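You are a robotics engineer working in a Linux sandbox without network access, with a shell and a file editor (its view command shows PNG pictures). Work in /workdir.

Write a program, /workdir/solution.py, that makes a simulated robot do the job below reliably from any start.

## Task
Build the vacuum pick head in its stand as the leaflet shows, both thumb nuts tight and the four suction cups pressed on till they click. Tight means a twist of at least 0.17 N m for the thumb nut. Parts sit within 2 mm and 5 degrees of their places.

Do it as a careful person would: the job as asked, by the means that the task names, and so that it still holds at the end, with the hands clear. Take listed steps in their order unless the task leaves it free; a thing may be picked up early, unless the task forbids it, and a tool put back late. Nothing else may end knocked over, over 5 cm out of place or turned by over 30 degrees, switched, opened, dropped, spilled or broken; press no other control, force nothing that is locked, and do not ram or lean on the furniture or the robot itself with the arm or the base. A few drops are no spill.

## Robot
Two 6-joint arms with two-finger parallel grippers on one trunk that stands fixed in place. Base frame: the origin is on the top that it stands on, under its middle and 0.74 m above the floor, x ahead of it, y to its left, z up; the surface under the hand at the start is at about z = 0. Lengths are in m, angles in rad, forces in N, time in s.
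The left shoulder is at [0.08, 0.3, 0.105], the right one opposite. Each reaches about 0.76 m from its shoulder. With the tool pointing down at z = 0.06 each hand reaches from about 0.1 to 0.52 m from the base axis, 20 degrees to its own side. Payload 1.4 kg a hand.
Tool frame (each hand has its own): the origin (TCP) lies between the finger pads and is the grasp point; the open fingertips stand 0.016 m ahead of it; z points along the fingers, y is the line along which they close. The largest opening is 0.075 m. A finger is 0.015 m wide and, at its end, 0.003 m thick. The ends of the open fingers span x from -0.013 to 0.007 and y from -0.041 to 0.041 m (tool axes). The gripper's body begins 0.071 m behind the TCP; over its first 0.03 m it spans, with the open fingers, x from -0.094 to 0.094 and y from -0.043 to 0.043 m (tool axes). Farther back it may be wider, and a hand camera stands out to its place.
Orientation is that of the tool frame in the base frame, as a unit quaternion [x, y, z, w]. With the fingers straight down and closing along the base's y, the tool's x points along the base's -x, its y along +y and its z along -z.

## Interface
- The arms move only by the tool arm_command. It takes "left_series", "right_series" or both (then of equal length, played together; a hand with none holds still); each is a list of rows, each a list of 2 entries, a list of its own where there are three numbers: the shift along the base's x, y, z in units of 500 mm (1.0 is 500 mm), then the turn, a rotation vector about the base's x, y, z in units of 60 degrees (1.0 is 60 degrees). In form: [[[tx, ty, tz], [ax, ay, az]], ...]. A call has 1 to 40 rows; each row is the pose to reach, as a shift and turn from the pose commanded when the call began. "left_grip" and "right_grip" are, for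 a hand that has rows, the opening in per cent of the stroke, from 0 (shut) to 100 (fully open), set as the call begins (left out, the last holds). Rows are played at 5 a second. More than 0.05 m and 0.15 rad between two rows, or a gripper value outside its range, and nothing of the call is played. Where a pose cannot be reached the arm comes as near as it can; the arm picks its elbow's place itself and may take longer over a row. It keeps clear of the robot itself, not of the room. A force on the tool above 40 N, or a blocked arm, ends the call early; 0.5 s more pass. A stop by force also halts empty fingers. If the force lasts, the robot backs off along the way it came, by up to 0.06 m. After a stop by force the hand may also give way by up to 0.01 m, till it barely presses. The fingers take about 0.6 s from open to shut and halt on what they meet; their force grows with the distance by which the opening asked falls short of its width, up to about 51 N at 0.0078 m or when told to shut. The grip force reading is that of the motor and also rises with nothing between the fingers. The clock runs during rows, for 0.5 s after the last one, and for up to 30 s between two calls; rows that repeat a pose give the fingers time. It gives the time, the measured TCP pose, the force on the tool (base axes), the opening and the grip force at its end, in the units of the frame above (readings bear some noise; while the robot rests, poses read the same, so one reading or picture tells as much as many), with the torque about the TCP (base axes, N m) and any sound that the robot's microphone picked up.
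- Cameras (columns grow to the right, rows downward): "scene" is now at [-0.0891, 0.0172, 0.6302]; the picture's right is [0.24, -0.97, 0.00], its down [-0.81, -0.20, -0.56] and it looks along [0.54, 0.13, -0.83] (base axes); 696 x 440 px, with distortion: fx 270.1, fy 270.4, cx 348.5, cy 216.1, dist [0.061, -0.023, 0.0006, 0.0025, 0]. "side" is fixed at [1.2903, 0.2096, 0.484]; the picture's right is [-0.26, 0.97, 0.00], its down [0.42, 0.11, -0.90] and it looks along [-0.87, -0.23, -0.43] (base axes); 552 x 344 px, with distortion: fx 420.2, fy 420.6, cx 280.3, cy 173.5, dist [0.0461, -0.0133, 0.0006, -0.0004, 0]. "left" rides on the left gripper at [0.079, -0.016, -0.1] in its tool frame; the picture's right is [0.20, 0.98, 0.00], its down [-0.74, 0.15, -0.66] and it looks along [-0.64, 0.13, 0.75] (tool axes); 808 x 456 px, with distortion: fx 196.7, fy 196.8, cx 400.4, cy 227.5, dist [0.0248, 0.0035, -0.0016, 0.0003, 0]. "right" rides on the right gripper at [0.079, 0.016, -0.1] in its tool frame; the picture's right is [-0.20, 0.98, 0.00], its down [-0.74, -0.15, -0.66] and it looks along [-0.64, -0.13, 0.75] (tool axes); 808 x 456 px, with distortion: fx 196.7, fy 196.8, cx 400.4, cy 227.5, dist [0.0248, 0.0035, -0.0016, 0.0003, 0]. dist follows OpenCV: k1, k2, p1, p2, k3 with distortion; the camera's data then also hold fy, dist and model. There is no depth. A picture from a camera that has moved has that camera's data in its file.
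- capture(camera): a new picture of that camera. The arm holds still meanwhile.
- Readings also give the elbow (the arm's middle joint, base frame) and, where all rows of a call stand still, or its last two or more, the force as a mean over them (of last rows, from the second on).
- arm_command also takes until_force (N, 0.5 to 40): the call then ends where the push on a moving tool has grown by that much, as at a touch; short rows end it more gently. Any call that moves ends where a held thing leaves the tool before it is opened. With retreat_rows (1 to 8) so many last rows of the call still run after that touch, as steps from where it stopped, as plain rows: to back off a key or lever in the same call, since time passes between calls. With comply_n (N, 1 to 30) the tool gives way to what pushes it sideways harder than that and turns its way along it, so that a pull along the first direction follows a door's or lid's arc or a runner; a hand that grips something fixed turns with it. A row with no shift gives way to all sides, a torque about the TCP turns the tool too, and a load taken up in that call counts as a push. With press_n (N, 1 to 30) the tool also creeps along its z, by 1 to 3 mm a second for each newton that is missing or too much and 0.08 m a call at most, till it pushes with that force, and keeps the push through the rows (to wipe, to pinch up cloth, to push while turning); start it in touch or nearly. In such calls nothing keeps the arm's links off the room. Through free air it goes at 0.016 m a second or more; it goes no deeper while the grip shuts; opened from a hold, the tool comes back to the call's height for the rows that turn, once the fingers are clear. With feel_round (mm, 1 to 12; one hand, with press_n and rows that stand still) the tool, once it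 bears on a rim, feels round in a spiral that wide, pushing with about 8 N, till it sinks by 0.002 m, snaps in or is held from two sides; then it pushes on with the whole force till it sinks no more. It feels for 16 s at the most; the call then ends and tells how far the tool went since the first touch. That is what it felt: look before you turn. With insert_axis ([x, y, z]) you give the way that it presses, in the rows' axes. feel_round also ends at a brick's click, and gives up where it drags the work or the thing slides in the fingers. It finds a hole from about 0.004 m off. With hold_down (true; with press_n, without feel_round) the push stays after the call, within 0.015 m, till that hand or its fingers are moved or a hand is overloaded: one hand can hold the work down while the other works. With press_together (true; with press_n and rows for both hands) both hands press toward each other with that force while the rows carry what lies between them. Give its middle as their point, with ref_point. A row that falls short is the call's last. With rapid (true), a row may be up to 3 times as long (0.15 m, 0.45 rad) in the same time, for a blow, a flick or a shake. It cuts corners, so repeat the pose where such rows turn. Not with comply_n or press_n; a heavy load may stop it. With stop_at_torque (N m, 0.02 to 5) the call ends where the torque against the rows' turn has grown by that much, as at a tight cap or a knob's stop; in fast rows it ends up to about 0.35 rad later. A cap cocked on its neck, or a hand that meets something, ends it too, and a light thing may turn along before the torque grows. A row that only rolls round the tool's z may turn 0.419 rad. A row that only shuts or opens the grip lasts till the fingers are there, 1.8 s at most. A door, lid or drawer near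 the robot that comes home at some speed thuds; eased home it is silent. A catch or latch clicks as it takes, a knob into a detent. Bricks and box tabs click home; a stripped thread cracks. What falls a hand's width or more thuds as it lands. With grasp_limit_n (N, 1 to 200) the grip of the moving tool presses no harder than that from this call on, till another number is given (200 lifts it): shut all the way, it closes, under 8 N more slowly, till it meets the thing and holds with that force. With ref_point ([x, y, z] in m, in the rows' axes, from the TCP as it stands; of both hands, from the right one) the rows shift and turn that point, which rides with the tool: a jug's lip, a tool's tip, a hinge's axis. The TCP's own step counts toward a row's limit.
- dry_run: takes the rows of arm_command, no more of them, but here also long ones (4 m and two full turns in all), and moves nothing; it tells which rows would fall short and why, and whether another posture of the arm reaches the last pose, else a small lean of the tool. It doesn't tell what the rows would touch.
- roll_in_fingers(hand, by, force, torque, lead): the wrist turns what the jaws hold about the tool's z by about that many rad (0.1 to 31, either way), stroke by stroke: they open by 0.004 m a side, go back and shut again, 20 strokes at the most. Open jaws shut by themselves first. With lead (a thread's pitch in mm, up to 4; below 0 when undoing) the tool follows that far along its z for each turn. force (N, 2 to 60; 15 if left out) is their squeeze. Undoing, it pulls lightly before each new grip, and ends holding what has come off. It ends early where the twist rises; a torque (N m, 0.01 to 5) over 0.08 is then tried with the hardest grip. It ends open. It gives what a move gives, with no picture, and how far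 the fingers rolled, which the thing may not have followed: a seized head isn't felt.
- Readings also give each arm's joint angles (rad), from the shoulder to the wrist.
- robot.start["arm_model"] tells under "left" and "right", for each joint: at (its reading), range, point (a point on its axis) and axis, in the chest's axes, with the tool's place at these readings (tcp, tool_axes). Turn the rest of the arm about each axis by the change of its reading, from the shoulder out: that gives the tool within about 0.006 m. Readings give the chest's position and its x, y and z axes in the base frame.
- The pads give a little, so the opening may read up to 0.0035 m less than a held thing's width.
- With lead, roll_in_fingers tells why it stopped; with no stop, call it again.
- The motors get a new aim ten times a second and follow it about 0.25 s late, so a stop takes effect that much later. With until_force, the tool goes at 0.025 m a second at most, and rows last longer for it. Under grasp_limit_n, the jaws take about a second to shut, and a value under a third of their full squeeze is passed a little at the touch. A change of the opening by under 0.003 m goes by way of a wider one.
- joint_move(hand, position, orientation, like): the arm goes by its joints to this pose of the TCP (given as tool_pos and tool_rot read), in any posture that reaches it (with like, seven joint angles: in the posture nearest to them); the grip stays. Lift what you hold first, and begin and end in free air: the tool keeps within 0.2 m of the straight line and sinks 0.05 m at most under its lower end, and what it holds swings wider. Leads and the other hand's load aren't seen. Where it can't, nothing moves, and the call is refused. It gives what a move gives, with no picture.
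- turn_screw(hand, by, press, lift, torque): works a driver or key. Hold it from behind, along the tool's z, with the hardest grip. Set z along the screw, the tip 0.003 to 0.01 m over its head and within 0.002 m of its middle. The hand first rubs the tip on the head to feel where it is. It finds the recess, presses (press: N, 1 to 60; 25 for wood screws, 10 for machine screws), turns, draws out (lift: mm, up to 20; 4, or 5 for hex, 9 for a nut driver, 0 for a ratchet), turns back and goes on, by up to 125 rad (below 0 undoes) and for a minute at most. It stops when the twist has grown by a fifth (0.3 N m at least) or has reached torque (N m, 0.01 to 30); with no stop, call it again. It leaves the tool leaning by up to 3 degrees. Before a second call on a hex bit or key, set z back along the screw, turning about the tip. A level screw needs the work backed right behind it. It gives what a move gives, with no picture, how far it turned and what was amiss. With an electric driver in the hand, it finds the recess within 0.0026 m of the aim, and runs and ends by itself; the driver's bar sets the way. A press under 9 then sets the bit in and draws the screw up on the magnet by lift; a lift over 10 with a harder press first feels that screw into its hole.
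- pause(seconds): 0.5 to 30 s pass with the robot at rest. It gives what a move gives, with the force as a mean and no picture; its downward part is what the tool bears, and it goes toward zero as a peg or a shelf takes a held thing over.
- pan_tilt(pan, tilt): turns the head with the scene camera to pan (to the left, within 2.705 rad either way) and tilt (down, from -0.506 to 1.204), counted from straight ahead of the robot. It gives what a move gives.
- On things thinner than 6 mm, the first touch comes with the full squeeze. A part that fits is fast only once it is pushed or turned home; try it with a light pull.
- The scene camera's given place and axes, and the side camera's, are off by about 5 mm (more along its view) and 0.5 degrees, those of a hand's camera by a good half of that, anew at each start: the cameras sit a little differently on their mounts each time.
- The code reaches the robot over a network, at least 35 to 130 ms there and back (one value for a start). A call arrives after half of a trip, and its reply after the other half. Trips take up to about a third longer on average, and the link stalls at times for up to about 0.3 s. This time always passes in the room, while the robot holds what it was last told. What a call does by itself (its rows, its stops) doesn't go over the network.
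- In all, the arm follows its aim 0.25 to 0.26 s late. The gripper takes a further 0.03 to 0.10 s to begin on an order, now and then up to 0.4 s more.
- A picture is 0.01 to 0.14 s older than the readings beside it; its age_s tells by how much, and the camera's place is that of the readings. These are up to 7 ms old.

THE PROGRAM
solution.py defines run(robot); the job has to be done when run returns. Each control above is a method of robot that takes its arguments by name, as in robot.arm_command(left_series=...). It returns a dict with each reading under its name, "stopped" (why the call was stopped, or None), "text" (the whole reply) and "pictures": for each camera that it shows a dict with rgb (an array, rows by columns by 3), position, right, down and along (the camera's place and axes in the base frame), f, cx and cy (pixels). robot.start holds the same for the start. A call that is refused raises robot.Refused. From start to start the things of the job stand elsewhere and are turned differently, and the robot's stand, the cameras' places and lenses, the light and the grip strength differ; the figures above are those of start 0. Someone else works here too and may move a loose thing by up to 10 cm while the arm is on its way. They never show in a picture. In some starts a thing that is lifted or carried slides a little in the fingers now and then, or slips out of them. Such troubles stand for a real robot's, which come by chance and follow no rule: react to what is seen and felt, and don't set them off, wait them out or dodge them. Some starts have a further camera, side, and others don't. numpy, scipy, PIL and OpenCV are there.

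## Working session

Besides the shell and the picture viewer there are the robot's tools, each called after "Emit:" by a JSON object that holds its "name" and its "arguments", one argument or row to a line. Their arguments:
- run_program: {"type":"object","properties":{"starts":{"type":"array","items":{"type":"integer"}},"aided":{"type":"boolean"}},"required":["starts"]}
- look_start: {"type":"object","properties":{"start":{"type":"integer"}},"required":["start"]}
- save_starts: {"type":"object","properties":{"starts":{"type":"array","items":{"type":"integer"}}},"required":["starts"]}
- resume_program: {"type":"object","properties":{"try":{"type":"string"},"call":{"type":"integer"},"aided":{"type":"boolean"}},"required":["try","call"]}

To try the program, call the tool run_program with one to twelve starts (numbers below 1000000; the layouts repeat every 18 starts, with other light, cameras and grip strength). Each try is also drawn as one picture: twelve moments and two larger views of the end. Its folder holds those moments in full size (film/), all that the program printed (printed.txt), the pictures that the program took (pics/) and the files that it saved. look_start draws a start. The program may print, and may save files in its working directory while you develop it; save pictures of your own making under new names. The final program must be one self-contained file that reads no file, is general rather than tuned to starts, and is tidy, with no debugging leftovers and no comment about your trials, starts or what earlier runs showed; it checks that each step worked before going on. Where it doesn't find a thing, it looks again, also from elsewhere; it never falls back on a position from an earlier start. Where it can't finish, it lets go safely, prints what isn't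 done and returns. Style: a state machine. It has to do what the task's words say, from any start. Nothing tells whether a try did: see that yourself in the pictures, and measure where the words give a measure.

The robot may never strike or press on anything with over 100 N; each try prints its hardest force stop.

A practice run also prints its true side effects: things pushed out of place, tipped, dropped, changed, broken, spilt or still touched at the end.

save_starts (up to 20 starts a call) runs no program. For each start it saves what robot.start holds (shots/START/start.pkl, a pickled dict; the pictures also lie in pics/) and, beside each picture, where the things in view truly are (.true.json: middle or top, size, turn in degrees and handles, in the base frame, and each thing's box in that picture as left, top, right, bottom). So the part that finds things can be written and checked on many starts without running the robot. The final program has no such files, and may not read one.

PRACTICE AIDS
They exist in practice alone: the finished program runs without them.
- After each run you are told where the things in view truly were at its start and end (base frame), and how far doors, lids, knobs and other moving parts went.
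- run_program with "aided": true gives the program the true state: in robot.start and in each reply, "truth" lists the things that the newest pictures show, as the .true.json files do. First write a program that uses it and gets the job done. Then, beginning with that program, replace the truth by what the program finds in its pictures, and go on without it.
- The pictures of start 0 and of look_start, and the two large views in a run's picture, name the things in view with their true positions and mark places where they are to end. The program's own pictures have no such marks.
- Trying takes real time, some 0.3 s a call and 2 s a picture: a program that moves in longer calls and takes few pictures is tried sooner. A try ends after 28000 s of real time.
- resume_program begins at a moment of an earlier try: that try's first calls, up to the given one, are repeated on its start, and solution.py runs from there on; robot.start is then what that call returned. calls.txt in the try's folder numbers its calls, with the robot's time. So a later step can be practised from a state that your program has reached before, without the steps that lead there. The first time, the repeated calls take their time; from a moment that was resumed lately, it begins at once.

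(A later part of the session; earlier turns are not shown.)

```bash
cd /workdir/dev; cat p_plan.py p_grasp.py
```

```text
# ---------------------------------------------------------------- clearances and ways

PARKED = {"left": np.array([-1.75, 0, 1.5, 1.3, np.pi / 2, 0]), "right": np.array([0, -0.7, 2.0, 1.3, np.pi / 2, 0])}
LOOKOUTS = [np.array([yaw, -0.35, 1.7, 1.48, np.pi / 2, 0]) for yaw in (0.1, 0.9)]
WALL_BEHIND_STAND = 0.515


class Room:
    """What one hand has to keep clear of, with the other arm where it is or else parked."""

    def __init__(self, hand, but=(), parked=False):
        world = hand.world
        self.hand, other = hand, world.other(hand)
        self.solids = world.solids(but)
        self.fixed = np.vstack([MAST_BALLS, *arm_balls(other.side, PARKED[other.side] if parked else other.q, other.width)])
        self.foot, self.offsets = hand.errors(None)
        self.wall = None
        if world.one("leaflet") and world.one("stand"):
            stand = world.one("stand").pose()
            back = stand[:3, 1] * np.sign(stand[:3, 1] @ (world.one("leaflet").pose() - stand)[:3, 3])
            self.wall = np.r_[back, 1], back @ stand[:3, 3] + WALL_BEHIND_STAND

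    def gaps_to_things(self, balls):
        gaps = balls[:, 2] - balls[:, 3]
        if self.wall:
            gaps = np.minimum(gaps, self.wall[1] - balls @ self.wall[0])
        for shape, back, size in self.solids:
            own = moved_balls(back, balls)
            near = np.linalg.norm(own[:, :3], axis=1) - own[:, 3] < size + 0.05
            if near.any():
                gaps[near] = np.minimum(gaps[near], shape.gaps(own[near]) - (0.025 if size > 0.2 else 0))
        return gaps

    def gaps(self, q, width, load=None, sway=0.0):
        """At these readings, the clearance of the fingertips and of the rest from the things and from the robot, and the freedom.

        The gripper may sway by the given angle about its fingertips."""
        upper, fore, gripper = (moved_balls(self.foot, b) for b in arm_balls(self.hand.side, q + self.offsets, width))
        gripper[:, 3] += sway * np.linalg.norm(gripper[:, :3] - gripper[:2, :3].mean(0), axis=1)
        if load is not None:
            gripper = np.vstack([gripper, moved_balls(self.hand.pose_at(q), load)])
        moving = np.vstack([gripper, fore, upper[5:]])
        gaps = self.gaps_to_things(moving)
        own = min(gap_between(gripper, upper), gap_between(moving, self.fixed))
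        return np.array([gaps[:FINGERTIP_BALLS].min(), gaps[FINGERTIP_BALLS:].min(), own, freedom(self.hand.side, q)])

    def risk(self, q, width, sway=0.0):
        """A cost for how narrow things are at these readings."""
        tips, rest, own, free = self.gaps(q, width, sway=sway)
        if min(tips, rest, free) < 0.0005 or own < 0.008:
            return np.inf
        return 0.002 / (tips + 0.001) + 0.008 / (rest + 0.003) + 4 * np.exp(-own / 0.015) + 4 * np.exp(-free / 0.009)

    def way(self, start, goal, width, load=None):
        """Readings to pass on the way between two postures, or None."""
        ends = np.array([self.gaps(q, width, load) - 0.002 for q in (start, goal)])
        points = np.array([self.hand.pose_at(q)[:3, 3] for q in (start, goal)])
        rng = np.random.default_rng(1)

        def free(a, b, wanted):
            count = int(np.abs((b - a) * (1, 1, 1, 0.5, 0.4, 0.3)).max() / 0.02) + 2
            for q in rng.permutation(np.linspace(a, b, count)):
                away = np.maximum(np.linalg.norm(self.hand.pose_at(q)[:3, 3] - points, axis=1) - 0.01, 0)
                needed = np.minimum(wanted, (ends + np.outer(away, (0.25, 0.25, 0.1, 0.1))).min(0))
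                if (self.gaps(q, width, load) < needed).any():
                    return False
            return True

        def raised(q, angle):
            return np.clip(q + angle * np.array([0, -1, 0, 0.3, 0, 0]), LOW + 0.05, HIGH - 0.05)

        def lifted(q, height):
            above = self.hand.joints_to(shifted(self.hand.pose_at(q), height * UP), 0.03)
            return raised(q, 2.5 * height) if above is None else above

        routes = [[]] + [[up(start, a * size), up(goal, a * size)] for a in (1, 2, 4) for up, size in ((lifted, 0.03), (raised, 0.13))]
        for _ in range(100):
            middle = raised(start + rng.uniform(0, 1, 6) * (goal - start) + rng.normal(0, 0.25, 6), rng.uniform(0.1, 0.8))
            routes.append([lifted(start, rng.uniform(0, 0.1)), middle, lifted(goal, rng.uniform(0, 0.1))])
        for wanted in ((0.025, 0.025, 0.05, 0.035), (0.012, 0.012, 0.03, 0.02)):
            for route in routes:
                stops = [start, *route, goal]
                if all(free(a, b, wanted) for a, b in zip(stops, stops[1:])):
                    return stops[1:]
        return None


def travel(hand, goal, width=None, pace=0.11):
    """Takes the hand, with what it holds, to these readings by a free way."""
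    if goal is None:
        raise Trouble("a pose is out of reach")
    if not hand.aim_known:
        hand.take_command()
    hand.bound_for = goal
    stops = Room(hand).way(hand.q, goal, max(hand.width, width or 0), hand.load())
    if stops is None:
        raise Trouble("no free way")
    stops = np.array([hand.q, *stops])
    along = np.r_[0, np.cumsum(np.abs(np.diff(stops, axis=0) * (1.3, 1.3, 1.3, 0.9, 0.9, 0.9)).max(1) + 1e-9)]
    share = np.linspace(0, 1, int(1.25 * along[-1] / pace) + 3)[1:]
    eased = share - 0.15 * np.sin(2 * np.pi * share) * (np.abs(share - 0.5) / 0.5) ** 0.5 / 1.6
    path = np.column_stack([np.interp(eased * along[-1], along, column) for column in stops.T])
    hand.follow(list(path), hold=3, width=width)


def fold(hand, goal):
    """Takes the arm straight to a posture that is drawn in and high."""
    hand.follow(list(np.linspace(hand.q, goal, int(np.abs(goal - hand.q).max() / 0.1) + 2)[1:]), hold=3)


def park(hand):
    if np.abs(hand.q - PARKED[hand.side]).max() > 0.2:
        travel(hand, PARKED[hand.side])


# ---------------------------------------------------------------- ways to hold the parts

SPARE_OPENING, NUT_OPENINGS, STROKE_ANGLE = 0.012, (0.034, 0.041), 170 * DEG
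LEAST_COST, SHIFT_COST, RELAY_COST = 0.55, 2.5, 1.0     # of being anywhere, of shifting a part on its rest and of setting it down
SLIDE = 30                                  # millimetres that a long part can be drawn along its rest
PITCHES = np.r_[-25:51:5, 53:69:3] * DEG
LIFT = {"bar": 0.04, "plate": 0.03, "stem": 0.036, "cup": 0.025, "nut": 0.025}      # how far a part is raised from its place
HOVER = {"bar": 0.042, "plate": 0.058, "stem": 0.042, "cup": 0.028, "nut": 0.025}     # how high it arrives over its seat


class Grasp:
    """A way to hold a part: where the fingertips pinch it (mm), and how the tool leans and turns on it.

    The pads lie flat on the part unless they are rolled, to pinch it across its diagonal; skewed, they only straddle it."""

    def __init__(self, at, width, pitch, yaw=None, roll=0.0, skew=0.0, slant=0.0, cost=0.0):
        self.at, self.width, self.pitch, self.yaw, self.slant = np.array(at) * MM, width * MM, pitch, yaw, slant
        self.lean, self.square, self.cost = rot_z(skew) @ rot_x(roll) @ tool_axes(0, pitch), not (roll or skew), cost
        self.tip = np.array([1.5 + 5 * np.sin(pitch), 0, 14]) * MM

    def tool(self, part_pose, heading=None):
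        """The tool's pose on the part; on a round part it has the heading, in the base frame, that is given."""
        R = rot_z(heading - yaw_of(part_pose) if self.yaw is None else self.yaw) @ self.lean
        return part_pose @ pose(R, self.at - R @ self.tip)

    def above(self, tool, height, taking=False):
        """The tool's pose so high over the given one; a part that stands in no hole is approached and lifted along a slant."""
        return shifted(tool, height * (UP - self.slant * taking * tool[:3, 2] * (1, 1, 0)))


class Hold(Grasp):
    """A grasp with the part as it truly sits in the fingers."""

    def __init__(self, grasp, part):
        self.__dict__.update(grasp.__dict__, part=part)

    def tool(self, part_pose, heading=None):
        back = inverse(self.part.pose_on_parent())
        turn = 0.0 if heading is None else heading - heading_of(part_pose @ back)
        return part_pose @ pose(rot_z(turn)) @ back


def side_pinch(kind, x, depth, pitch, yaw, roll=0.0, skew=0.0, cost=0.0):
    """A pinch of the bar or the plate, with the fingertips so deep past its middle line."""
    width, height = (36, BAR_HEIGHT) if kind == "bar" else (30, PLATE_HEIGHT)
    at = np.array([x, 0, height / 2]) - depth * (rot_z(yaw) @ rot_x(roll))[:, 2]
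    across = (width * np.cos(roll) + height * abs(np.sin(roll))) / np.cos(skew) + 5 * abs(np.tan(skew))
    return Grasp(at, across, pitch, yaw, roll, skew, 0.4, cost + abs(pitch - 10 * DEG) + abs(x) / 60)


@lru_cache(None)
def grasps_for(kind):
    """The ways to hold a part, the surest first; held far from its middle, a long part pivots in the fingers."""
    if kind in ROUND:
        height, width = {"stem": (15, 12), "cup": (8.5, 20), "nut": (6, 24)}[kind]
        grasps = [Grasp((0, 0, height + higher), width, pitch, slant=slant, cost=1.5 * abs(pitch - 10 * DEG) + extra) for pitch in PITCHES
                  for higher, slant, extra in ([(0, 0, 0), (0, 1.5, 0.3), (3, 1.5, 1)] if kind == "nut" else [(0, 0, 0)])]
        return sorted(grasps, key=lambda grasp: grasp.cost)
    if kind == "bar":       # place along it, depth, roll and cost
        ways = [(x, depth, 0, (x / (34 + depth)) ** 6 + (6 - depth) / 6) for x in (0, 15, 25, 32, 40, 48) for depth in (6, 3, 1)]
        ways += [(x, 7, 31, 2.5) for x in (20, 30)]
    else:
        ways = [(x, 1, 0, (x / 55) ** 4) for x in (0, 20, 32, 44, 55, 66, 82, 92)] + [(x, 4, 15, 2) for x in (0, 25, 50)]
    grasps = [side_pinch(kind, x, depth, pitch, yaw, roll * DEG, cost=cost) for along, depth, lean, cost in ways
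              for x, roll, yaw, pitch in product({along, -along}, {lean, -lean}, (0, np.pi), PITCHES)]
    return sorted(grasps, key=lambda grasp: grasp.cost)


def strain_of(q):
    """A cost for a posture near the joints' limits, a straight elbow or a bent wrist."""
    return 0.03 / min((q - LOW).min(), (HIGH - q).min()) + 0.4 / (q[2] - 0.24) ** 2 + 0.1 * abs(q[5]) + 0.2 * abs(q[4] - np.pi / 2)


def headings_at(hand, point, step):
    out = point - base_of(hand.side)
    return np.arctan2(out[1], out[0]) + np.arange(-120, 121, step) * DEG


class Station:
    """A place where a hand takes or leaves a part, with the poses that the part may have there."""

    def __init__(self, hand, part, poses, taking):
        self.hand, self.part, self.poses, self.taking = hand, part, poses, taking
        self.room, self.lift = Room(hand, but=[part], parked=True), (LIFT if taking else HOVER)[part.kind]

    def options(self, grasp):
        """The postures in reach with this grasp, the most comfortable first."""
        options = []
        for part_pose, heading in product(self.poses, [None] if grasp.yaw is not None else headings_at(self.hand, self.poses[0][:3, 3], 10)):
            tool = grasp.tool(part_pose, heading)
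            low = self.hand.joints_to(tool, 0.04)
            high = None if low is None else self.hand.joints_to(grasp.above(tool, self.lift, self.taking), 0.04)
            if high is not None:
                options.append((max(strain_of(low), strain_of(high)) + self.hand.distrust(high), part_pose, heading, tool, low, high))
        return sorted(options, key=lambda option: option[0])

    def best(self, grasp, limit=np.inf):
        """The cost, part pose and heading of the best way to be here with this grasp."""
        best, opening = (np.inf, None, None), grasp.width + SPARE_OPENING
        for cost, part_pose, heading, tool, low, high in self.options(grasp):
            if cost + 0.3 > min(best[0], limit):
                break
            gaps = self.part.shape.gaps(moved_balls(inverse(part_pose) @ tool, gripper_balls(self.hand.side, grasp.width + 0.004)))
            body = gaps[2 * len(FINGER_BALLS):].min()
            if body < 0.0005 or gaps.min() < -0.001:
                continue
            cost, risk = cost + 2 * np.exp(-body / 0.012), self.room.risk(low, opening)
            if cost + risk < best[0]:
                best = min(best, (cost + max(risk, self.room.risk(high, opening)), part_pose, heading), key=lambda b: b[0])
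        return best


class Carry:
    """The best hand and grasp for taking a part, from where it is or from another pose, to one of some poses."""

    def __init__(self, world, part, goals, start=None, limit=np.inf):
        self.part, self.cost = part, limit
        for hand in world.hands.values():
            source = Station(hand, part, [part.pose() if start is None else start], True)
            target = Station(hand, part, goals, False)
            for grasp in grasps_for(part.kind):
                if grasp.cost + 2 * LEAST_COST > self.cost:
                    break
                taking, _, heading = source.best(grasp, self.cost - grasp.cost - LEAST_COST)
                cost = grasp.cost + taking
                cost += target.best(grasp, self.cost - cost)[0] if cost + LEAST_COST < self.cost else np.inf
                if cost < self.cost:
                    self.cost, self.hand, self.grasp, self.heading = cost, hand, grasp, heading

    def tool(self, height=0.0):
        """The tool's pose for taking the part, or so high over it."""
        return self.grasp.above(self.grasp.tool(self.part.pose(), self.heading), height, True)


class Shift(Carry):
    """The best way to make a long part easy to carry: to turn it on its rest by one end and to draw it nearer."""

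    def __init__(self, world, part, goals, limit):
        self.part, self.cost, self.heading, rest = part, limit, None, part.parent.pose()
        near = -np.sign(part.pose()[:3, 0] @ part.pose()[:3, 3])
        places, depth = ((60, 78, 92), 3) if part.kind == "bar" else ((55, 92), 1)
        for turn in np.array([0, -10, 10, -20, 20]) * DEG:
            turned = pose(rot_z(turn)) @ part.local
            drawn = turned @ place(near * SLIDE, 0)
            after = Carry(world, part, goals, rest @ drawn, self.cost).cost + SHIFT_COST + abs(turn)
            for hand in world.hands.values() if after < self.cost else ():
                first, *later = (Station(hand, part, [T], True) for T in (part.pose(), rest @ turned, rest @ drawn))
                for x, yaw, pitch in product(near * np.array(places), (0, np.pi), PITCHES):
                    pinch = side_pinch(part.kind, x, depth, pitch, yaw)
                    cost = after + 0.2 * sum(station.best(pinch)[0] for station in later)
                    for skew in np.sign(turn) * np.array([0, 12, 24, 36]) * DEG if cost < self.cost else ():
                        grasp = side_pinch(part.kind, x, depth, pitch, yaw, skew=skew)
                        total = cost + abs(skew) + 0.4 * first.best(grasp)[0]
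                        if total < self.cost:
                            self.cost, self.hand, self.grasp, self.pinch = total, hand, grasp, pinch
                            self.turned, self.drawn = turned, drawn


class Relay(Carry):
    """The best way to set a part down on a free spot of the table, from where it is easy to carry on."""

    def __init__(self, world, part, goals, limit):
        self.part, self.cost = part, limit
        spots = np.mgrid[0.16:0.4:0.04, -0.16:0.3:0.04, :1, :1].reshape(4, -1).T
        spots = spots[Room(world.hands["left"], but=[part]).gaps_to_things(spots + (0, 0, 0.05, 0)) > 0.045]
        for x, y, *_ in sorted(spots, key=lambda spot: norm(spot[:2] - (0.24, 0.5 * part.pose()[1, 3])))[:24:3]:
            stop = flat_pose(x, y, 0)
            after = Carry(world, part, goals, stop, self.cost - RELAY_COST).cost + RELAY_COST
            first = Carry(world, part, [stop], limit=self.cost - after + 2 * LEAST_COST)
            if first.cost + after - 2 * LEAST_COST < self.cost - 0.01:
                self.cost, self.stop = first.cost + after - 2 * LEAST_COST, stop
                self.hand, self.grasp, self.heading = first.hand, first.grasp, first.heading


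class Strokes:
    """The best hand, lean and range of headings for turning a nut on its stud."""

    def __init__(self, world, nut, seat):
        self.nut, self.worth = nut, 0.0
        for hand, pitch in product(world.hands.values(), np.r_[0:56:5] * DEG):
            grasp = Grasp((0, 0, min(7 + 6 * pitch, 11.5)), 24, pitch)
            room, run, ease = Room(hand, but=[nut], parked=True), [], np.cos(pitch)
            for heading in headings_at(hand, seat[:3, 3], 5) if STROKE_ANGLE * ease > 1.2 * self.worth else ():
                q = hand.joints_to(grasp.tool(seat, heading), 0.05)
                cost = np.inf if q is None or q[2] < 0.72 else strain_of(q) + room.risk(q, 0.028, 0.05)
                run = (run + [(heading, cost + hand.distrust(q))])[-round(STROKE_ANGLE / (5 * DEG)) - 1:] if cost < 4 else []
                worth = (run[-1][0] - run[0][0]) * ease / (1 + 0.2 * np.mean([c for _, c in run])) if len(run) > 3 else 0
                if worth > self.worth:
                    self.worth, self.hand, self.grasp, self.first, self.last = worth, hand, grasp, run[-1][0], run[0][0]
                    self.easiest = min(run[3:], key=lambda item: item[1])[0]
        if not self.worth:
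            raise Trouble("no hand can turn the nut")
        room = Room(self.hand, but=[nut], parked=True)
        postures = [self.hand.joints_to(self.grasp.tool(seat, heading)) for heading in np.linspace(self.last, self.first, 12)]
        narrow, wide = (np.min([room.gaps(q, width) for q in postures if q is not None], axis=0) for width in NUT_OPENINGS)
        self.opening = NUT_OPENINGS[int((wide > np.minimum(narrow - 0.001, 0.007))[:2].all())]
        self.lift = np.clip(0.016 - narrow[1], 0.003, 0.01)

    def tool(self, heading, height=0.0):
        return shifted(self.grasp.tool(self.nut.pose(), heading), height * UP)

    def heading(self):
        return self.easiest + wrap(heading_of(self.hand.pose()) - self.easiest)

    def path(self, end, pace=0.125, lead=0.0, lift=0.0):
        """Readings for a swing round the nut to this heading, following a thread of this lead or else lifted on the way."""
        start = self.heading()
        headings = np.linspace(start, end, int(abs(end - start) / pace) + 2)
        tools = [self.tool(h, lift + lead * (h - start) / (2 * np.pi)) for h in headings]
        return self.hand.readings(tools + [self.tool(end)] if lift else tools[1:])
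```

```bash
cd /workdir/dev; cat p_world.py; cat mock.py; cat st.sh sl.sh ed.py
```

```text
# ---------------------------------------------------------------- what is believed about the world

SIZE_SPREAD, SIZE_KEEP = 0.02, 0.9          # of how much larger than it is a small part looks


def spread_of(shift, turn, height=None, tilt=None):
    """Standard deviations of a pose's six errors, from millimetres and degrees."""
    height, tilt = shift if height is None else height, turn if tilt is None else tilt
    return np.array([shift * MM, shift * MM, height * MM, tilt * DEG, tilt * DEG, turn * DEG])


class Belief:
    """Mean and covariance of all the small errors: those of the arms, the cameras and the things' places."""

    def __init__(self):
        self.x, self.cov = np.zeros(0), np.zeros((0, 0))

    def add(self, spread):
        slot = len(self.x) + np.arange(len(spread))
        self.x, self.cov = np.pad(self.x, (0, len(spread))), np.pad(self.cov, (0, len(spread)))
        self.loosen(slot, spread)
        return slot

    def loosen(self, slot, spread):
        self.cov[slot, slot] += np.square(spread)

    def tie(self, slot, source, slopes):
        """Adds to these errors what is still unknown of the source's errors, by the given slopes."""
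        self.cov[slot, :] += slopes @ self.cov[source, :]
        self.cov[:, slot] += self.cov[:, source] @ slopes.T

    def fade(self, slot, keep, spread):
        """Keeps only this share of what is known of these errors, whose usual size is the spread."""
        self.x[slot] *= keep
        self.cov[slot, :] *= keep
        self.cov[:, slot] *= keep
        self.loosen(slot, np.sqrt(1 - keep ** 2) * np.asarray(spread))


class Thing:
    """A thing that stands on the table (no parent), lies on another thing or is held by a hand."""

    def __init__(self, belief, kind, parent, local, spread):
        self.belief, self.kind, self.slot = belief, kind, belief.add(np.zeros(6))
        self.put(parent, local, spread)

    @property
    def shape(self):
        return SHAPES[self.kind]

    def put(self, parent, local, spread):
        self.parent, self.local = parent, local
        self.belief.fade(self.slot, 0, spread)

    def pose_on_parent(self, x=None):
        return self.local @ small_pose((self.belief.x if x is None else x)[self.slot])

    def pose(self, x=None):
        local = self.pose_on_parent(x)
        return local if self.parent is None else self.parent.pose(x) @ local

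    def doubt(self, amount, sideways=0.3):
        """Allows for the thing having shifted by about so many millimetres, in the ways that are open to it.

        In the fingers it slides up or down, and sideways only by the given share of that."""
        if isinstance(self.parent, Hand):
            pads = inverse(self.pose_on_parent()) @ pose(p=(2 * MM, 0, 6 * MM))
            ways = np.block([[pads[:3, :3], np.cross(pads[:3, 3], pads[:3, :3].T).T], [np.zeros((3, 3)), pads[:3, :3]]])
            ways = ways * amount * np.r_[np.array([sideways, 0.2, sideways]) * MM, np.array([0.4, PIVOTS[self.kind], 0.4]) * DEG]
            self.belief.cov[np.ix_(self.slot, self.slot)] += ways @ ways.T
            self.belief.loosen(self.slot[2:3], [amount * MM * np.sqrt(1 - sideways ** 2)])
        else:
            self.belief.loosen(self.slot, amount * spread_of(1, 0.5 * (self.kind not in ROUND), 0, 0))

    def doubt_widely(self, amount):
        """The same for what it lies on, and for a long part also on its rest."""
        self.root().doubt(amount, 0.4)
        if isinstance(self.parent, Thing) and self.parent.kind.endswith("rest"):
            self.doubt(amount / 2)

    def root(self):
        return self.parent.root() if isinstance(self.parent, Thing) else self

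    def balls(self):
        """Balls that fill the thing, in its own frame."""
        balls = [(x, y, z, r) for x, y, z0, z1, r in self.shape.cylinders for z in np.linspace(min(z0 + r, z1), max(z1 - r, z0), 3)]
        for lo, hi in self.shape.boxes:
            r = min(hi - lo) / 2
            balls += [(x, y, lo[2] + r, r) for x in np.linspace(lo[0] + r, hi[0] - r, 12) for y in (lo[1] + r, hi[1] - r)]
        return np.array(balls)


class World:
    """The things and the hands, and what the pictures tell about their places."""

    def __init__(self, robot):
        self.robot, self.belief, self.things = robot, Belief(), []
        self.reply, self.heard = robot.start, ""
        self.head_slot = self.belief.add(spread_of(5, 0.5, 8))
        self.size_slots = {kind: self.belief.add([SIZE_SPREAD])[0] for kind in ROUND}
        self.hands = {side: Hand(self, side) for side in SIDE}

    def all(self, kind):
        return [thing for thing in self.things if thing.kind == kind]

    def one(self, kind):
        return next(iter(self.all(kind)), None)

    def add(self, kind, parent, local, spread):
        self.things.append(Thing(self.belief, kind, parent, local, spread))
        return self.things[-1]

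    def loads(self, thing):
        return [load for load in self.things if load.parent is thing]

    def other(self, hand):
        return self.hands["left" if hand.side == "right" else "right"]

    def call(self, name, **arguments):
        self.reply = getattr(self.robot, name)(**arguments)
        self.heard += str(self.reply.get("heard") or "")
        for hand in self.hands.values():
            hand.read(self.reply)
        return self.reply

    def view(self, camera):
        return View(self.robot.capture(camera=camera)["pictures"][camera])

    def hide_robot(self, view, camera, but=None):
        balls = [MAST_BALLS]
        for hand in self.hands.values():
            balls += arm_balls(hand.side, hand.q, hand.width)[:1 if hand is but else 3]
        view.hide_balls(moved_balls(inverse(camera), np.vstack(balls)))

    def hand_view(self, hand):
        view = self.view(hand.side)
        hand.read_camera(view)
        self.hide_robot(view, hand.camera(), but=hand)
        return view

    def overview(self, hand=None):
        """A new picture of the table, by the head's camera or a hand's."""
        if hand is None:
            view = self.view("scene")
            self.hide_robot(view, view.told)
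            return Overview(view, lambda x: view.told @ small_pose(x[self.head_slot]), self.head_slot, self.belief.x)
        view = self.hand_view(hand)
        view.hide_balls(moved_balls(inverse(hand.mount()), gripper_balls(hand.side, hand.width)))
        return Overview(view, lambda x: hand.pose(x) @ hand.mount(x), hand.slots, self.belief.x)

    def look(self, hand, *things, doubt=4, hanging=False):
        """Takes a picture with the hand's camera, corrects the belief by it and says whether it shows the first thing.

        Where the outline of one of the things is found only in part, it is sought farther off too;
        a part that hangs in the fingers also farther down, if the camera sees it from the side."""
        view, belief = self.hand_view(hand), self.belief
        belief.fade(list(self.size_slots.values()), SIZE_KEEP, SIZE_SPREAD)
        before = prior = belief.x, belief.cov
        sight = Sight(self, hand, view)
        for thing in things if doubt else ():
            held, plain, start, support = thing.parent is hand, sight, prior, sight.support(thing)
            slides = [0] if support < (0.62 if held and thing.kind in ROUND else 0.8) else []
            if held and hanging and support < 0.72 and tilt_of(hand.camera()) < 145 * DEG:
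                slides += range(4, LONGEST_SLIDE[thing.kind] + 1, 4)
            for slide in slides:
                belief.x, belief.cov = start[0].copy(), start[1].copy()
                belief.x[thing.slot[:3]] -= slide * MM * thing.pose()[2, :3]
                thing.doubt_widely(1.2 if slide else doubt)
                other = Sight(self, hand, view)
                if other.beats(plain, thing) and other.support(thing) > max(sight.support(thing), 0.68 * (slide > 0)):
                    sight, prior = other, (belief.x, belief.cov)
            belief.x, belief.cov = prior
        self.sight = sight  # dev
        shown = sight.support(things[0]) > (0.58 if things[0].kind != "stem" else 0.45 if things[0].parent is hand else 0.5)
        belief.x, belief.cov = (sight.fit.x, sight.fit.cov) if shown and sight.fit.support()[0] > 0.45 else before
        return shown

    def solids(self, but=()):
        """The things that stand still, for working out clearances."""
        return [(thing.shape, inverse(thing.pose()), SIZES.get(thing.kind, 0.15))
                for thing in self.things if thing not in but and not isinstance(thing.parent, Hand)]


class Sight:
    """One picture of a hand's camera, fitted to the things near it."""

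    def __init__(self, world, hand, view):
        self.view = view  # dev
        belief, eye = world.belief, hand.camera()[:3, 3]
        things = self.things = [t for t in world.things if norm(t.pose()[:3, 3] - eye) < 0.5 and t.parent is not world.other(hand)]
        shapes = [thing.shape for thing in self.things] + [gripper_shape(hand.width)]
        used = [k for k, thing in enumerate(self.things) if thing.kind != "leaflet"]
        groups = [world.things.index(thing.root()) for thing in self.things] + [-1]
        slots = [hand.slots, list(world.size_slots.values())]
        for thing in self.things:
            while isinstance(thing, Thing):
                slots.append(thing.slot)
                thing = thing.parent

        def poses_of(x):
            tool = inverse(hand.mount(x))
            known = {hand: tool, None: tool @ inverse(hand.pose(x))}

            def seen(thing):
                if thing not in known:
                    known[thing] = seen(thing.parent) @ thing.pose_on_parent(x)
                return known[thing]
            sizes = [x[world.size_slots[thing.kind]] if thing.kind in ROUND else 0 for thing in things]
            return [shifted(seen(thing), -size * seen(thing)[:3, 3]) for thing, size in zip(things, sizes)] + [tool]

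        self.fit = Fit(view, shapes, poses_of, belief.x, belief.cov, used, groups, np.unique(np.concatenate(slots)))

    def found(self, thing):
        """The share of this thing's outline that was found, and how many points that is."""
        return self.fit.support([k for k, other in enumerate(self.things) if other is thing])

    def support(self, thing):
        return self.found(thing)[0]

    def beats(self, other, thing):
        """Whether clearly more of this thing was found than in the other fit, and no less of the whole."""
        (share, count), (other_share, other_count) = self.found(thing), other.found(thing)
        return share > other_share + 0.12 and count > 1.1 * other_count and self.fit.support()[0] > other.fit.support()[0] - 0.03
# a kinematic stand-in for the robot: finds Python errors and planning failures without the simulator
exec(open('/workdir/dev/lib.py').read());exec(open('/workdir/dev/fake.py').read())
import traceback
VERB='-v' in sys.argv
_p=print
def print(*a,**k):
    if VERB or not str(a[0]).startswith((' ','seated','nut at','carry','strokes')): _p(*a,**k)
    elif a[0]=='carry': _p(f'{a[1][:2]}{a[2][0]}{a[3]:.1f}p{a[5]}'+(f'{a[4]}'.replace('.','').replace('  ',' ')+'*'*(not a[7]) +(f'SHIFT(was {a[9]})' if a[8]=='Shift' else '') if a[1] in('bar','plate') else 'RELAY'*(a[8]=='Relay')),end=' ')
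    elif a[0]=='strokes': _p(f'T{a[1][0]}p{a[2]}:{a[3]-a[4]}^{JOB.strokes.lift*1000:.0f}w{JOB.strokes.opening*1000:.0f}',end=' ')
ROWS=[0,0]
def send(self,aims,width=None,**o):
    ROWS[0]+=len(aims)+3
    w=self.world;w.reply={'text':'snap','stopped':None};w.heard='snap'*(STATE[0]=='press')
    if width is not None: self.width=width if width>0 else (JOB.carry.grasp.width if STATE[0]=='take' else JOB.carry.pinch.width if STATE[0]=='shift' else .023)
    self.aim=aims[-1];return True
def follow(self,path,hold=2,learn=True,effort=None,width=None,**o):
    self.send(list(path)+[path[-1]]*hold,width)
    if STATE[0] in('insert','press'):
        old=self.q;self.q=path[-1];d=JOB.heights().min()
        if d<0: self.q=self.joints_to(shifted(self.pose(),-d*UP),0)
    elif 'stop_at_torque' in o and JOB.clearance()<1e-5: return False
    elif effort is None or STATE[0]=='shift': self.q=path[-1]
    return True
def look(self,*a,**k): ROWS[1]+=1;return True
Job.recover=lambda s:None;Hand.send=send;Hand.follow=follow;World.look=look;Hand.take_command=lambda s:None
for s in [int(a) for a in sys.argv[1:] if a!='-v']:
    w=fake_world(s);w.robot.Refused=KeyError;JOB=Job.__new__(Job);r=FakeRobot();r.start=start(s);Job.__init__(JOB,r);JOB.world=w;t=time.time();ROWS[:]=0,0
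    for h in w.hands.values(): h.q=PARKED[h.side].copy();h.aim=h.q
    STATE=['choose'];_p(s,end=': ')
    try:
        while STATE[0]: last=STATE[0];STATE[0]=JOB.step(STATE[0])
    except Exception: traceback.print_exc()
    _p('END',last,f'cpu{time.time()-t:.0f} move{ROWS[0]/5:.0f} looks{ROWS[1]}',flush=True)
#!/bin/bash
# st.sh RUN FROMCALL NLINES [width]
grep -v "miss\[" /workdir/runs/$1*/trace.txt | sed 's/dq\[[^]]*\] //; s/ x\[[^]]*\]//; s/ cpu.*//; s/; the commanded pose.*//; s/approached as far as the arm can//; s/{.grasp_limit_n.: \([0-9]*\)}/g\1/; s/ real[0-9]*//' | awk -v n=$2 -v m=$3 '$0 ~ "#"n" " && !s {s=NR} s && NR<s+m' | cut -c1-${4:-150}
#!/bin/bash
# sl.sh RUN sed-range [width]
sed -n "$2" /workdir/runs/$1*/trace.txt | grep -v "miss\[" | sed 's/dq\[[^]]*\] //; s/ x\[[^]]*\]//; s/ cpu.*//; s/; the commanded pose.*//; s/{.grasp_limit_n.: \([0-9]*\)}/g\1/; s/ real[0-9]*//; s/lag\[[^]]*\] //; s/jump\[[^]]*\]\[[^]]*\]//; s/{.stop_at_torque[^}]*}//; s/ up\[[^]]*\]//' | cut -c1-${3:-140}
def sub(f,a,b,n=1):
    s=open(f).read();assert s.count(a)>=1,(f,a);assert n==0 or s.count(a)==n,(f,a,s.count(a));open(f,'w').write(s.replace(a,b))
def between(f,a,b,new):
    s=open(f).read();assert s.count(a)==1,(f,a,s.count(a));i=s.index(a);j=s.index(b,i+1) if b else len(s);open(f,'w').write(s[:i]+new+s[j:])
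```

```bash
cd /workdir/dev; cat p_survey.py p_things.py; cat dev_tail.py
```

```text
# ---------------------------------------------------------------- finding things in the head camera's picture

CELL = 0.004
SURE = 1.35         # of a find, out of 2
GRID_X, GRID_Y = np.arange(-0.2, 1.05, CELL), np.arange(-0.7, 0.85, CELL)


def patch(x0, x1, y0, y1):
    return np.mgrid[x0:x1 + 0.1:2.0, y0:y1 + 0.1:2.0].reshape(2, -1).T


def frame(length, width):
    points = patch(-length, length, -width, width)
    return points[(np.abs(points) > (length - 5, width - 5)).any(1)]


def spots(places, length, width):
    return np.vstack([patch(x - length, x + length, -width, width) for x in places])


def look_of(kind, loads):
    """Points (mm) of a thing that bears these loads, their height, the colour expected there and its weight."""
    stored = [local[0, 3] / MM for _, local in loads] or STORED
    return {
        "leaflet": [(patch(-200, 200, -88, -78), 27, "pale", 1), (patch(-200, 200, -32, -22), 133, "pale", 1),
                    (patch(-200, 200, 24, 34), 243, "pale", 1), (patch(-200, 200, -125, -108), 0, "pale", -1.5),
                    (patch(-200, 200, 50, 60), 290, "pale", -1), (spots((-230, 230), 8, 6) + (0, -60), 70, "pale", -1)],
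        "stand": [(spots((-91, 91), 16, 22), 50, "dark", 2), (patch(-30, 30, -20, 20), 8, "dark", -0.5),
                  (frame(131, 41), 8, "green", -1), (frame(148, 58), 0, "green", 1)],
        "plate rest": [(on_load(frame(100, 13), loads), 21, "orange", 2), (on_load(frame(114, 27), loads), 21, "orange", -1)],
        "board": [(spots(stored, 5, 5), 25, "blue", 2), (frame(97, 17), 10, "pale", 1), (frame(114, 34), 0, "green", 1),
                  (spots((-50, 0, 50), 3, 3), 25, "blue", -0.5)],
        "block": [(frame(97, 17), 20, "pale", 2), (frame(118, 38), 10, "green", 1.5), (spots(STORED, 5, 5), 35, "blue", -0.7)],
        "bar rest": [(on_load(frame(100, 15), loads), 56, colour, weight) for colour, weight in (("green", -1), ("dark", -0.5), ("orange", -0.5))]
        + [(frame(82, 27), 15, "green", -1), (frame(125, 50), 30, "green", 1.5)],
        "nut": [(frame(9, 9), 12, "brass", 1), (frame(9, 9), 12, "green", -1.5), (frame(25, 25), 6, "ground", 1.5)],
    }[kind]


def on_load(points, loads):
    return points @ loads[0][1][:2, :2].T + loads[0][1][:2, 3] / MM if loads else points


def colour_maps(view):
    """How much each pixel is (1) or isn't (-1) of each colour; 0 where the view is blind."""
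    red, green, blue = np.log(cv2.GaussianBlur(view.rgb, (0, 0), 0.6) + 8).transpose(2, 0, 1)
    warm, cold = red - green, blue - green
    free = np.isinf(view.clear)
    table = (warm < -0.12) & (cold < 0.03) & free
    if table.sum() < 100:
        table = free
    light = (red + green + blue) / 3
    light = light - np.median(light[table])
    off_table = warm - 0.55 * np.median(warm[table])
    levels = {"green": np.minimum(-off_table, 0.12 - cold) / 0.05, "orange": np.minimum(off_table - 0.25, warm - cold - 0.2) / 0.1,
              "blue": np.minimum(cold - 0.33, -warm + 0.05) / 0.1,
              "brass": np.minimum(np.maximum(warm - cold - 0.15, red - 5.4), off_table) / 0.08,
              "dark": np.minimum(-light - 0.2, 0.3 - cold) / 0.15,
              "pale": np.minimum(np.minimum(light + 0.1, off_table), 0.3 - np.abs(warm - cold)) / 0.08}
    levels["ground"] = np.maximum(levels["green"], np.minimum(-light, 0.12 - np.abs(warm - cold)) / 0.06)
    return {name: np.where(free, np.clip(level, -1, 1), 0).astype(np.float32) for name, level in levels.items()}


class Overview:
    """A picture of the table, laid flat at whatever height is asked for.

    camera_of(x) gives the camera's pose, which depends on the errors in the given slots of the belief."""

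    def __init__(self, view, camera_of, slots, x):
        self.view, self.camera_of, self.slots, self.camera = view, camera_of, slots, camera_of(x)
        self.colours, self.pixels = colour_maps(view), {}

    def flat(self, colour, height):
        if height not in self.pixels:
            x, y = np.meshgrid(GRID_X, GRID_Y, indexing="ij")
            points = apply(inverse(self.camera), np.stack([x, y, np.full(x.shape, height * MM)], -1))
            self.pixels[height] = np.where(points[..., 2:] > 0.05, self.view.project(points), -9).astype(np.float32)
        return cv2.remap(self.colours[colour], self.pixels[height], None, cv2.INTER_LINEAR)

    def candidates(self, kind, loads, near):
        """The three places (score, x, y, yaw) that look most like this thing, anywhere or near a pose."""
        probes = look_of(kind, loads)
        maps = [self.flat(colour, height) for _, height, colour, _ in probes]
        size = int(max(np.linalg.norm(points, axis=1).max() for points, *_ in probes) * MM / CELL) + 2
        yaws = np.arange(0, 360 if kind == "leaflet" else 180, 6) * DEG if near is None else yaw_of(near) + np.arange(-84, 90, 6) * DEG
        best, best_yaw = np.full(maps[0].shape, -9.0), np.zeros(maps[0].shape)
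        for yaw in yaws[:1] if kind == "nut" else yaws:
            score = 0
            for (points, _, _, weight), image in zip(probes, maps):
                kernel = np.zeros((2 * size + 1,) * 2, np.float32)
                cells = (points @ rot_z(yaw)[:2, :2].T * MM / CELL).round().astype(int) + size
                np.add.at(kernel, tuple(cells.T), weight / len(cells))
                score = score + cv2.filter2D(image, -1, kernel, borderType=cv2.BORDER_CONSTANT)
            best_yaw[score > best] = yaw
            best = np.maximum(best, score)
        if near is not None:
            best[np.hypot(GRID_X[:, None] - near[0, 3], GRID_Y - near[1, 3]) > 0.2] = -9
        for _ in range(3):
            i, j = np.unravel_index(best.argmax(), best.shape)
            yield best[i, j] / sum(abs(p[3]) for p in probes), GRID_X[i], GRID_Y[j], best_yaw[i, j]
            cv2.circle(best, (int(j), int(i)), 6 if kind == "nut" else 15, -9, -1)

    def find(self, kind, loads, near=None):
        """How sure it is, by its colours and its outline, that the thing stands at the likeliest pose, and that pose."""
        items, back, found = [(kind, pose()), *loads], inverse(self.camera), []
        spread = (0.015, 0.015, 0.06) if kind == "leaflet" else (0.006, 0.006, 0.05 * (kind != "nut"))
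        for score, *guess in self.candidates(kind, loads, near):
            fit = Fit(self.view, [SHAPES[k] for k, _ in items], lambda v: [back @ flat_pose(*v) @ T for _, T in items],
                      np.array(guess), np.diag(np.square(spread)))
            support = fit.support()[0]
            found.append((score + (0.3 + 0.4 * support if kind == "nut" else support), flat_pose(*fit.x)))
        return max(found, key=lambda item: item[0])

    def slopes(self, T, x):
        """How the pose of a thing that was found at T goes with the errors of the camera's pose."""
        own, slopes = inverse(self.camera) @ T, np.zeros((6, len(self.slots)))
        for k, slot in enumerate(self.slots):
            camera = self.camera_of(x + 1e-4 * (np.arange(len(x)) == slot))
            seen = camera @ own
            sight = seen[:3, 3] - camera[:3, 3]
            slopes[:3, k] = apply(inverse(T), seen[:3, 3] - sight * (seen[2, 3] - T[2, 3]) / sight[2]) * 1e4
            slopes[5, k] = wrap(yaw_of(seen) - yaw_of(T)) * 1e4
        return slopes

    def cover(self, shape, T):
        """Takes a thing that has been found out of the search for the others."""
        for lo, hi in shape.boxes + [((x - r, y - r, z0), (x + r, y + r, z1)) for x, y, z0, z1, r in shape.cylinders]:
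            corners = apply(inverse(self.camera) @ T, list(product(*zip(lo, hi))))
            if corners[:, 2].min() > 0.02:
                self.view.hide(corners)
        for image in self.colours.values():
            image[np.isfinite(self.view.clear)] = 0

# ---------------------------------------------------------------- the things of the job (millimetres)

HOLES = (-48, -16, 16, 48)          # stem places along the bar
STUDS = (-88, 88)
STORED = (-75, -25, 25, 75)         # places along the stem block and the peg board
POCKET_FLOOR, BAR_HEIGHT, STUD_HEIGHT = 45, 22, 26
BAR_REST_HEIGHT, PLATE_REST_HEIGHT, BLOCK_HEIGHT, BOARD_HEIGHT = 34, 14, 20, 10
PLATE_HEIGHT, NUT_HEIGHT, CUP_HEIGHT = 8, 16, 22
THREAD_START, THREAD_LEAD = 7.5, 1.25       # a nut's height over the plate when it is put on; its way in one turn
SPIGOT, FLANGE, STEM_BODY, STEM_TOP = 14, 3, 35, 45


def stand_shape():
    shape = Shape().box((-135, -44.7, 0), (135, 44.7, 7.5), "top foot")
    for k in (-1, 1):
        inner, outer = k * 70.6, k * 111.5
        lo, hi = sorted((inner, outer))
        shape.box((lo, -26.2, 7.5), (hi, 26.2, POCKET_FLOOR), "side foot")
        shape.box((min(k * 105, outer), -26.2, POCKET_FLOOR), (max(k * 105, outer), 26.2, 54), "")
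        shape.line((outer, -26.2, 54), (outer, 26.2, 54)).line((inner, -19, POCKET_FLOOR - 0.5), (inner, 19, POCKET_FLOOR - 0.5))
        for side in (-1, 1):
            shape.box((lo, min(side * 20, side * 26.2), POCKET_FLOOR), (hi, max(side * 20, side * 26.2), 54), "")
            shape.line((inner, side * 26.2, 54), (outer, side * 26.2, 54))
    return shape


def bar_shape():
    shape = Shape().box((-103, -18, 0), (103, 18, 21.6)).turned(0, 0, -26, 0, 16.8, rims="foot")
    for x in HOLES:
        shape.ring(x, 0, 21.6, 6.6)
    for x in STUDS:
        shape.turned(x, 0, 21.6, 46.8, 3.8, rims="top")
    return shape


def plate_shape():
    shape = Shape().box((-103, -15, 0), (103, 15, 7.5))
    for x in HOLES + STUDS:
        shape.ring(x, 0, 7.5, 6.5 if x in HOLES else 4.5)
    return shape


def rest_shape(length, width, inner, height):
    shape = Shape().box((-length, -width, 0), (length, width, 3), "top foot")
    return shape.box((-length, -width, 3), (-inner, width, height), "top side") \
                .box((inner, -width, 3), (length, width, height), "top side")


def stem_shape():
    shape = Shape(2).turned(0, 0, 0, FLANGE + 0.5, 9).turned(0, 0, FLANGE, STEM_BODY, 6, rims="top")
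    for height in (-8.0, -10.1):        # the sealing ring
        shape.ring(0, 0, height, 5.1, ((1, 0), (1, 0)))
    return shape.turned(0, 0, STEM_BODY, 42, 3.6, rims="").ring(0, 0, STEM_TOP, 1.6).turned(0, 0, -SPIGOT, 0, 5, rims="foot")


def cup_shape():
    shape = Shape(2).turned(0, 0, 0, 8, 7.3, rims="foot").turned(0, 0, 10.7, 11.7, 9.9, rims="foot")
    return shape.turned(0, 0, 11.7, 21, 9.3, rims="").turned(0, 0, 21, CUP_HEIGHT, 9.7, rims="top")


def nut_shape():
    shape = Shape(2).turned(0, 0, 6.4, NUT_HEIGHT - 0.7, 11.8, rims="foot").turned(0, 0, 0, 6.4, 7.4, rims="foot")
    return shape.ring(0, 0, NUT_HEIGHT - 0.4, 11.6, ((1, 0), (0, 1)), rounded=True).ring(0, 0, NUT_HEIGHT, 4)


def leaflet_shape():
    """A leaning sheet on an easel; its printed side looks along -y."""
    shape = Shape(8)
    corners = [(-210, -96, 2), (210, -96, 2), (210, 40, 265), (-210, 40, 265)]
    for a, b in zip(corners, corners[1:] + corners[:1]):
        shape.line(a, b, (0, -0.89, 0.46), (0, -0.89, 0.46))
    for k in range(8):
        shape.box((-212, -96 + 17 * k, 0), (212, 100, 33.5 * (k + 1)), "")
    return shape


def gripper_shape(width):
    """The gripper in the tool's frame, with the outline that its own camera sees of the fingers."""
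    shape = Shape(2.5).hull([(x, y, z) for x in (-90, 9) for y in (-62, 62) for z in (-60, -100)])
    shape.hull([(x, y, z) for x in (-80, -8) for y in (-36, 36) for z in (-90, -200)])
    tip = [(7, 0, 16), (-3.1, 0, 16), (7, 2, 15.5), (-3.1, 1.5, 15.5), (-15.9, 0, 1.5), (-15.9, 3, 1.5)]
    knee = [(7.4, 0, -13.4), (7.4, 6.8, -13.4), (-29, 0, -13.4), (-29, 4, -13.4)]
    root = [(7.8, 0, -48.2), (7.8, 21.5, -48.2), (8, 0, -66), (8, 24, -66), (-78, 0, -66), (-78, 24, -66)]
    for side in (-1, 1):
        def spread(points):
            return [(x, side * (y + width / MM / 2), z) for x, y, z in points]
        shape.hull(spread(tip + knee)).hull(spread(knee + root))
        for edge in ([(7, 2, 15), (7.4, 6.8, -13.4), (7.8, 21, -48.2)], [(-3.1, -0.2, 16), (-15.9, -0.3, 1.5), (-50, 1.9, -37)],
                     [(4.7, 0, 16), (5.9, 1.5, 16)]):
            for a, b in zip(spread(edge), spread(edge[1:])):
                shape.line(a, b, (1, 0, 0), (1, 0, 0))
    return shape


SHAPES = {
    "stand": stand_shape(), "bar": bar_shape(), "plate": plate_shape(), "stem": stem_shape(), "cup": cup_shape(),
    "nut": nut_shape(), "leaflet": leaflet_shape(),
    "bar rest": rest_shape(85, 30, 65, BAR_REST_HEIGHT), "plate rest": rest_shape(75, 25, 65, PLATE_REST_HEIGHT),
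    "block": Shape().box((-100, -20, 0), (100, 20, BLOCK_HEIGHT - 0.4)),
    "board": Shape().box((-100, -20, 0), (100, 20, BOARD_HEIGHT - 0.4)),
}


def place(x, z):
    return pose(p=(x * MM, 0, z * MM))


# What lies on each thing at the start, and where.
LOADS = {
    "stand": [], "leaflet": [], "nut": [],
    "bar rest": [("bar", place(0, BAR_REST_HEIGHT))],
    "plate rest": [("plate", place(0, PLATE_REST_HEIGHT))],
    "block": [("stem", place(x, BLOCK_HEIGHT)) for x in STORED],
    "board": [("cup", place(x, BOARD_HEIGHT)) for x in STORED],
}

SIZES = {"leaflet": 0.35, "stem": 0.045, "cup": 0.025, "nut": 0.02}             # metres from a thing's origin
ROUND = ("stem", "cup", "nut")
PIVOTS = {"bar": 2, "plate": 2, "stem": 2, "cup": 0.6, "nut": 0.4}              # degrees for a millimetre's slip in the fingers
LONGEST_SLIDE = {"bar": 12, "plate": 8, "stem": 28, "cup": 12, "nut": 8}         # millimetres, before a part leaves the fingers
WEIGHTS = {"bar": 4.4, "plate": 1.0, "stem": 0.3, "cup": 0.0, "nut": 0.3}      # newtons

# ================= development only =================
import sys as _sys, time as _time, pickle as _pickle, traceback as _tb
_sys.path.insert(0, '/workdir/dev')
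import ckpt as _ck
np.set_printoptions(precision=3, suppress=True, linewidth=220)
def _f(v, k=1000, n=1): return '[' + ' '.join(f'{x*k:.{n}f}' for x in np.ravel(v)) + ']'
class _Robot:
    def __init__(s, r, n): s.r, s.start, s.Refused, s.n, s.truth, s.t, s.log = r, r.start, r.Refused, n, None, 0, []
    def __getattr__(s, name):
        def f(**k):
            rep = getattr(s.r, name)(**k); s.n += 1
            s.truth = rep.get('truth', s.truth); s.t = rep.get('time', s.t)
            s.log.append((s.n, name, k, {a: b for a, b in rep.items() if a not in ('pictures', 'truth', 'arm_model')}))
            extra = [l for l in rep['text'].split('\n') if not l.startswith(('left_', 'right_', 'time', 'chest', 'head', 'truth', 'Picture', 'picture', 'ok', 'OK', 'stops so far')) and 'joints allow' not in l and l.strip()]
            if name != 'capture' and (rep['stopped'] or extra): print(f'  #{s.n} {name} !!', rep['stopped'], str(extra)[:400])
            return rep
        return f
_send = Hand.send
def send(self, aims, width=None, **o):
    q0 = self.q.copy(); ok = _send(self, aims, width, **o); r = self.world.robot
    print(f'  #{r.n} t{r.t:.0f} {self.side[0]} n{len(aims)} p{_f(self.pose()[:3,3])} dq{_f(self.q-q0,n=0)} lag{_f(self.aim-self.q,n=0)} F{_f(self.force,1,0)} w{self.width*1000:.1f}' + (f' {({k:v for k,v in o.items() if "series" not in k})}' if o else ''))
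    return ok
Hand.send = send
_move = Hand.move
def move(self, T, *a, **o):
    ok = _move(self, T, *a, **o); d = difference(self.pose(), T)
    print(f'      miss{_f(d[:3])} {_f(d[3:],1/DEG)}'); return ok
Hand.move = move
_nudge = Hand.nudge
def nudge(self, T, points, *a, **o):
    b = self.miss(T, points); ok = _nudge(self, T, points, *a, **o)
    print(f'      nudge{_f(b)} -> {_f(self.miss(T, points))} {_f(difference(self.pose(), T)[3:],1/DEG)}'); return ok
Hand.nudge = nudge
_NAMES = {'bar': 'vacuum bar', 'plate': 'keeper plate', 'stem': 'cup stem', 'cup': 'suction cup', 'nut': 'thumb nut', 'block': 'stem block', 'board': 'peg board'}
_MID = {'bar': 11, 'plate': 4, 'stem': 15.5, 'cup': 11, 'nut': 8, 'block': 10, 'board': 8}
def _truth(world, t):
    T = world.robot.truth; T = T['things'] if isinstance(T, dict) else T
    if not T or t.kind not in _NAMES: return ''
    c = apply(t.pose(), (0, 0, _MID[t.kind] * MM)); m = [x for x in T if x['name'] == _NAMES[t.kind]]
    if not m: return ''
    x = min(m, key=lambda x: norm(x['centre'] - c))
    return f" true{_f(x['centre'],n=0)} yaw{x['yaw']} tilt{x['tilt']} err{_f(c-x['centre'])}"
_look = World.look
def look(self, hand, thing, *a, **k):
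    p0 = hand.pose(); t0 = _time.process_time(); ok = _look(self, hand, thing, *a, **k); s = self.sight; d = difference(hand.pose(), p0); fit = s.fit; n = self.robot.n
    sup = ' '.join(f'{t.kind[:2]}{s.support(t):.1f}' for i, t in enumerate(s.things) if fit.share[fit.owner == i].sum() > 12 and norm(t.pose()[:3,3]-hand.pose()[:3,3]) < .13)
    print(f'  #{n} LOOK {hand.side[0]} {ok} sup{fit.support()[0]:.2f} z{fit.surprise:.1f} jump{_f(d[:3])}{_f(d[3:],1/DEG)} {sup} cpu{_time.process_time()-t0:.1f}')
    t = thing or hand.held
    if t is not None:
        print(f'      {"held" if t is hand.held else "sees"} {t.kind} s{s.support(t):.2f} at{_f(t.pose()[:3,3])} up{_f(t.pose()[:2,2],1/DEG)} yaw{yaw_of(t.pose())/DEG:.1f} x{_f(self.belief.x[t.slot])}' + _truth(self, t))
    if _OVERLAY and len(fit.owner):
        im = cv2.resize(s.view.rgb, None, fx=2, fy=2, interpolation=cv2.INTER_CUBIC).clip(0, 255).astype(np.uint8)
        for uv, f in zip(fit.outline.pixels(fit.x), fit.found):
            cv2.circle(im, tuple((((uv + .5) * 2 - .5) * 16).round().astype(int).tolist()), 11, (0, 255, 0) if f else (255, 0, 0), -1, cv2.LINE_AA, 4)
        cv2.imwrite(f'ov{n:04d}.jpg', im[:700, 300:1316][::-1, ::-1, ::-1], [cv2.IMWRITE_JPEG_QUALITY, 88])
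    return ok
World.look = look
def run(robot):
    r = _Robot(robot, _RESUME[1] if _RESUME else 0); _ck.G.update(globals()); _ck.G['_robot'] = r; t0 = _time.time()
    r.truth = robot.start.get('truth')
    if _RESUME: job, state = _ck.load(_RESUME[0])
    else: job, state = Job(r), 'prepare'
    try:
        if _HOOK: state = _HOOK(job, state)
        while state and state != _STOP:
            print(f'=== {state} #{r.n} t{r.t:.0f} real{_time.time()-t0:.0f}'); _ck.save((job, state), f'ck{r.n:04d}.pkl')
            state = job.step(state) if hasattr(job, 'step') else getattr(job, state)()
        print(f'=== END {state} #{r.n} t{r.t:.0f} real{_time.time()-t0:.0f}'); _ck.save((job, state), f'ck{r.n:04d}.pkl')
    except Exception: print(_tb.format_exc())
    for h in job.world.hands.values(): print(' ', h.side, 'foot', _f(job.world.belief.x[h.foot_slot]), 'off', _f(job.world.belief.x[h.offset_slot]), 'lag', _f(h.lag.state.T, n=0))
    _pickle.dump(r.log, open('log.pkl', 'wb'))
```

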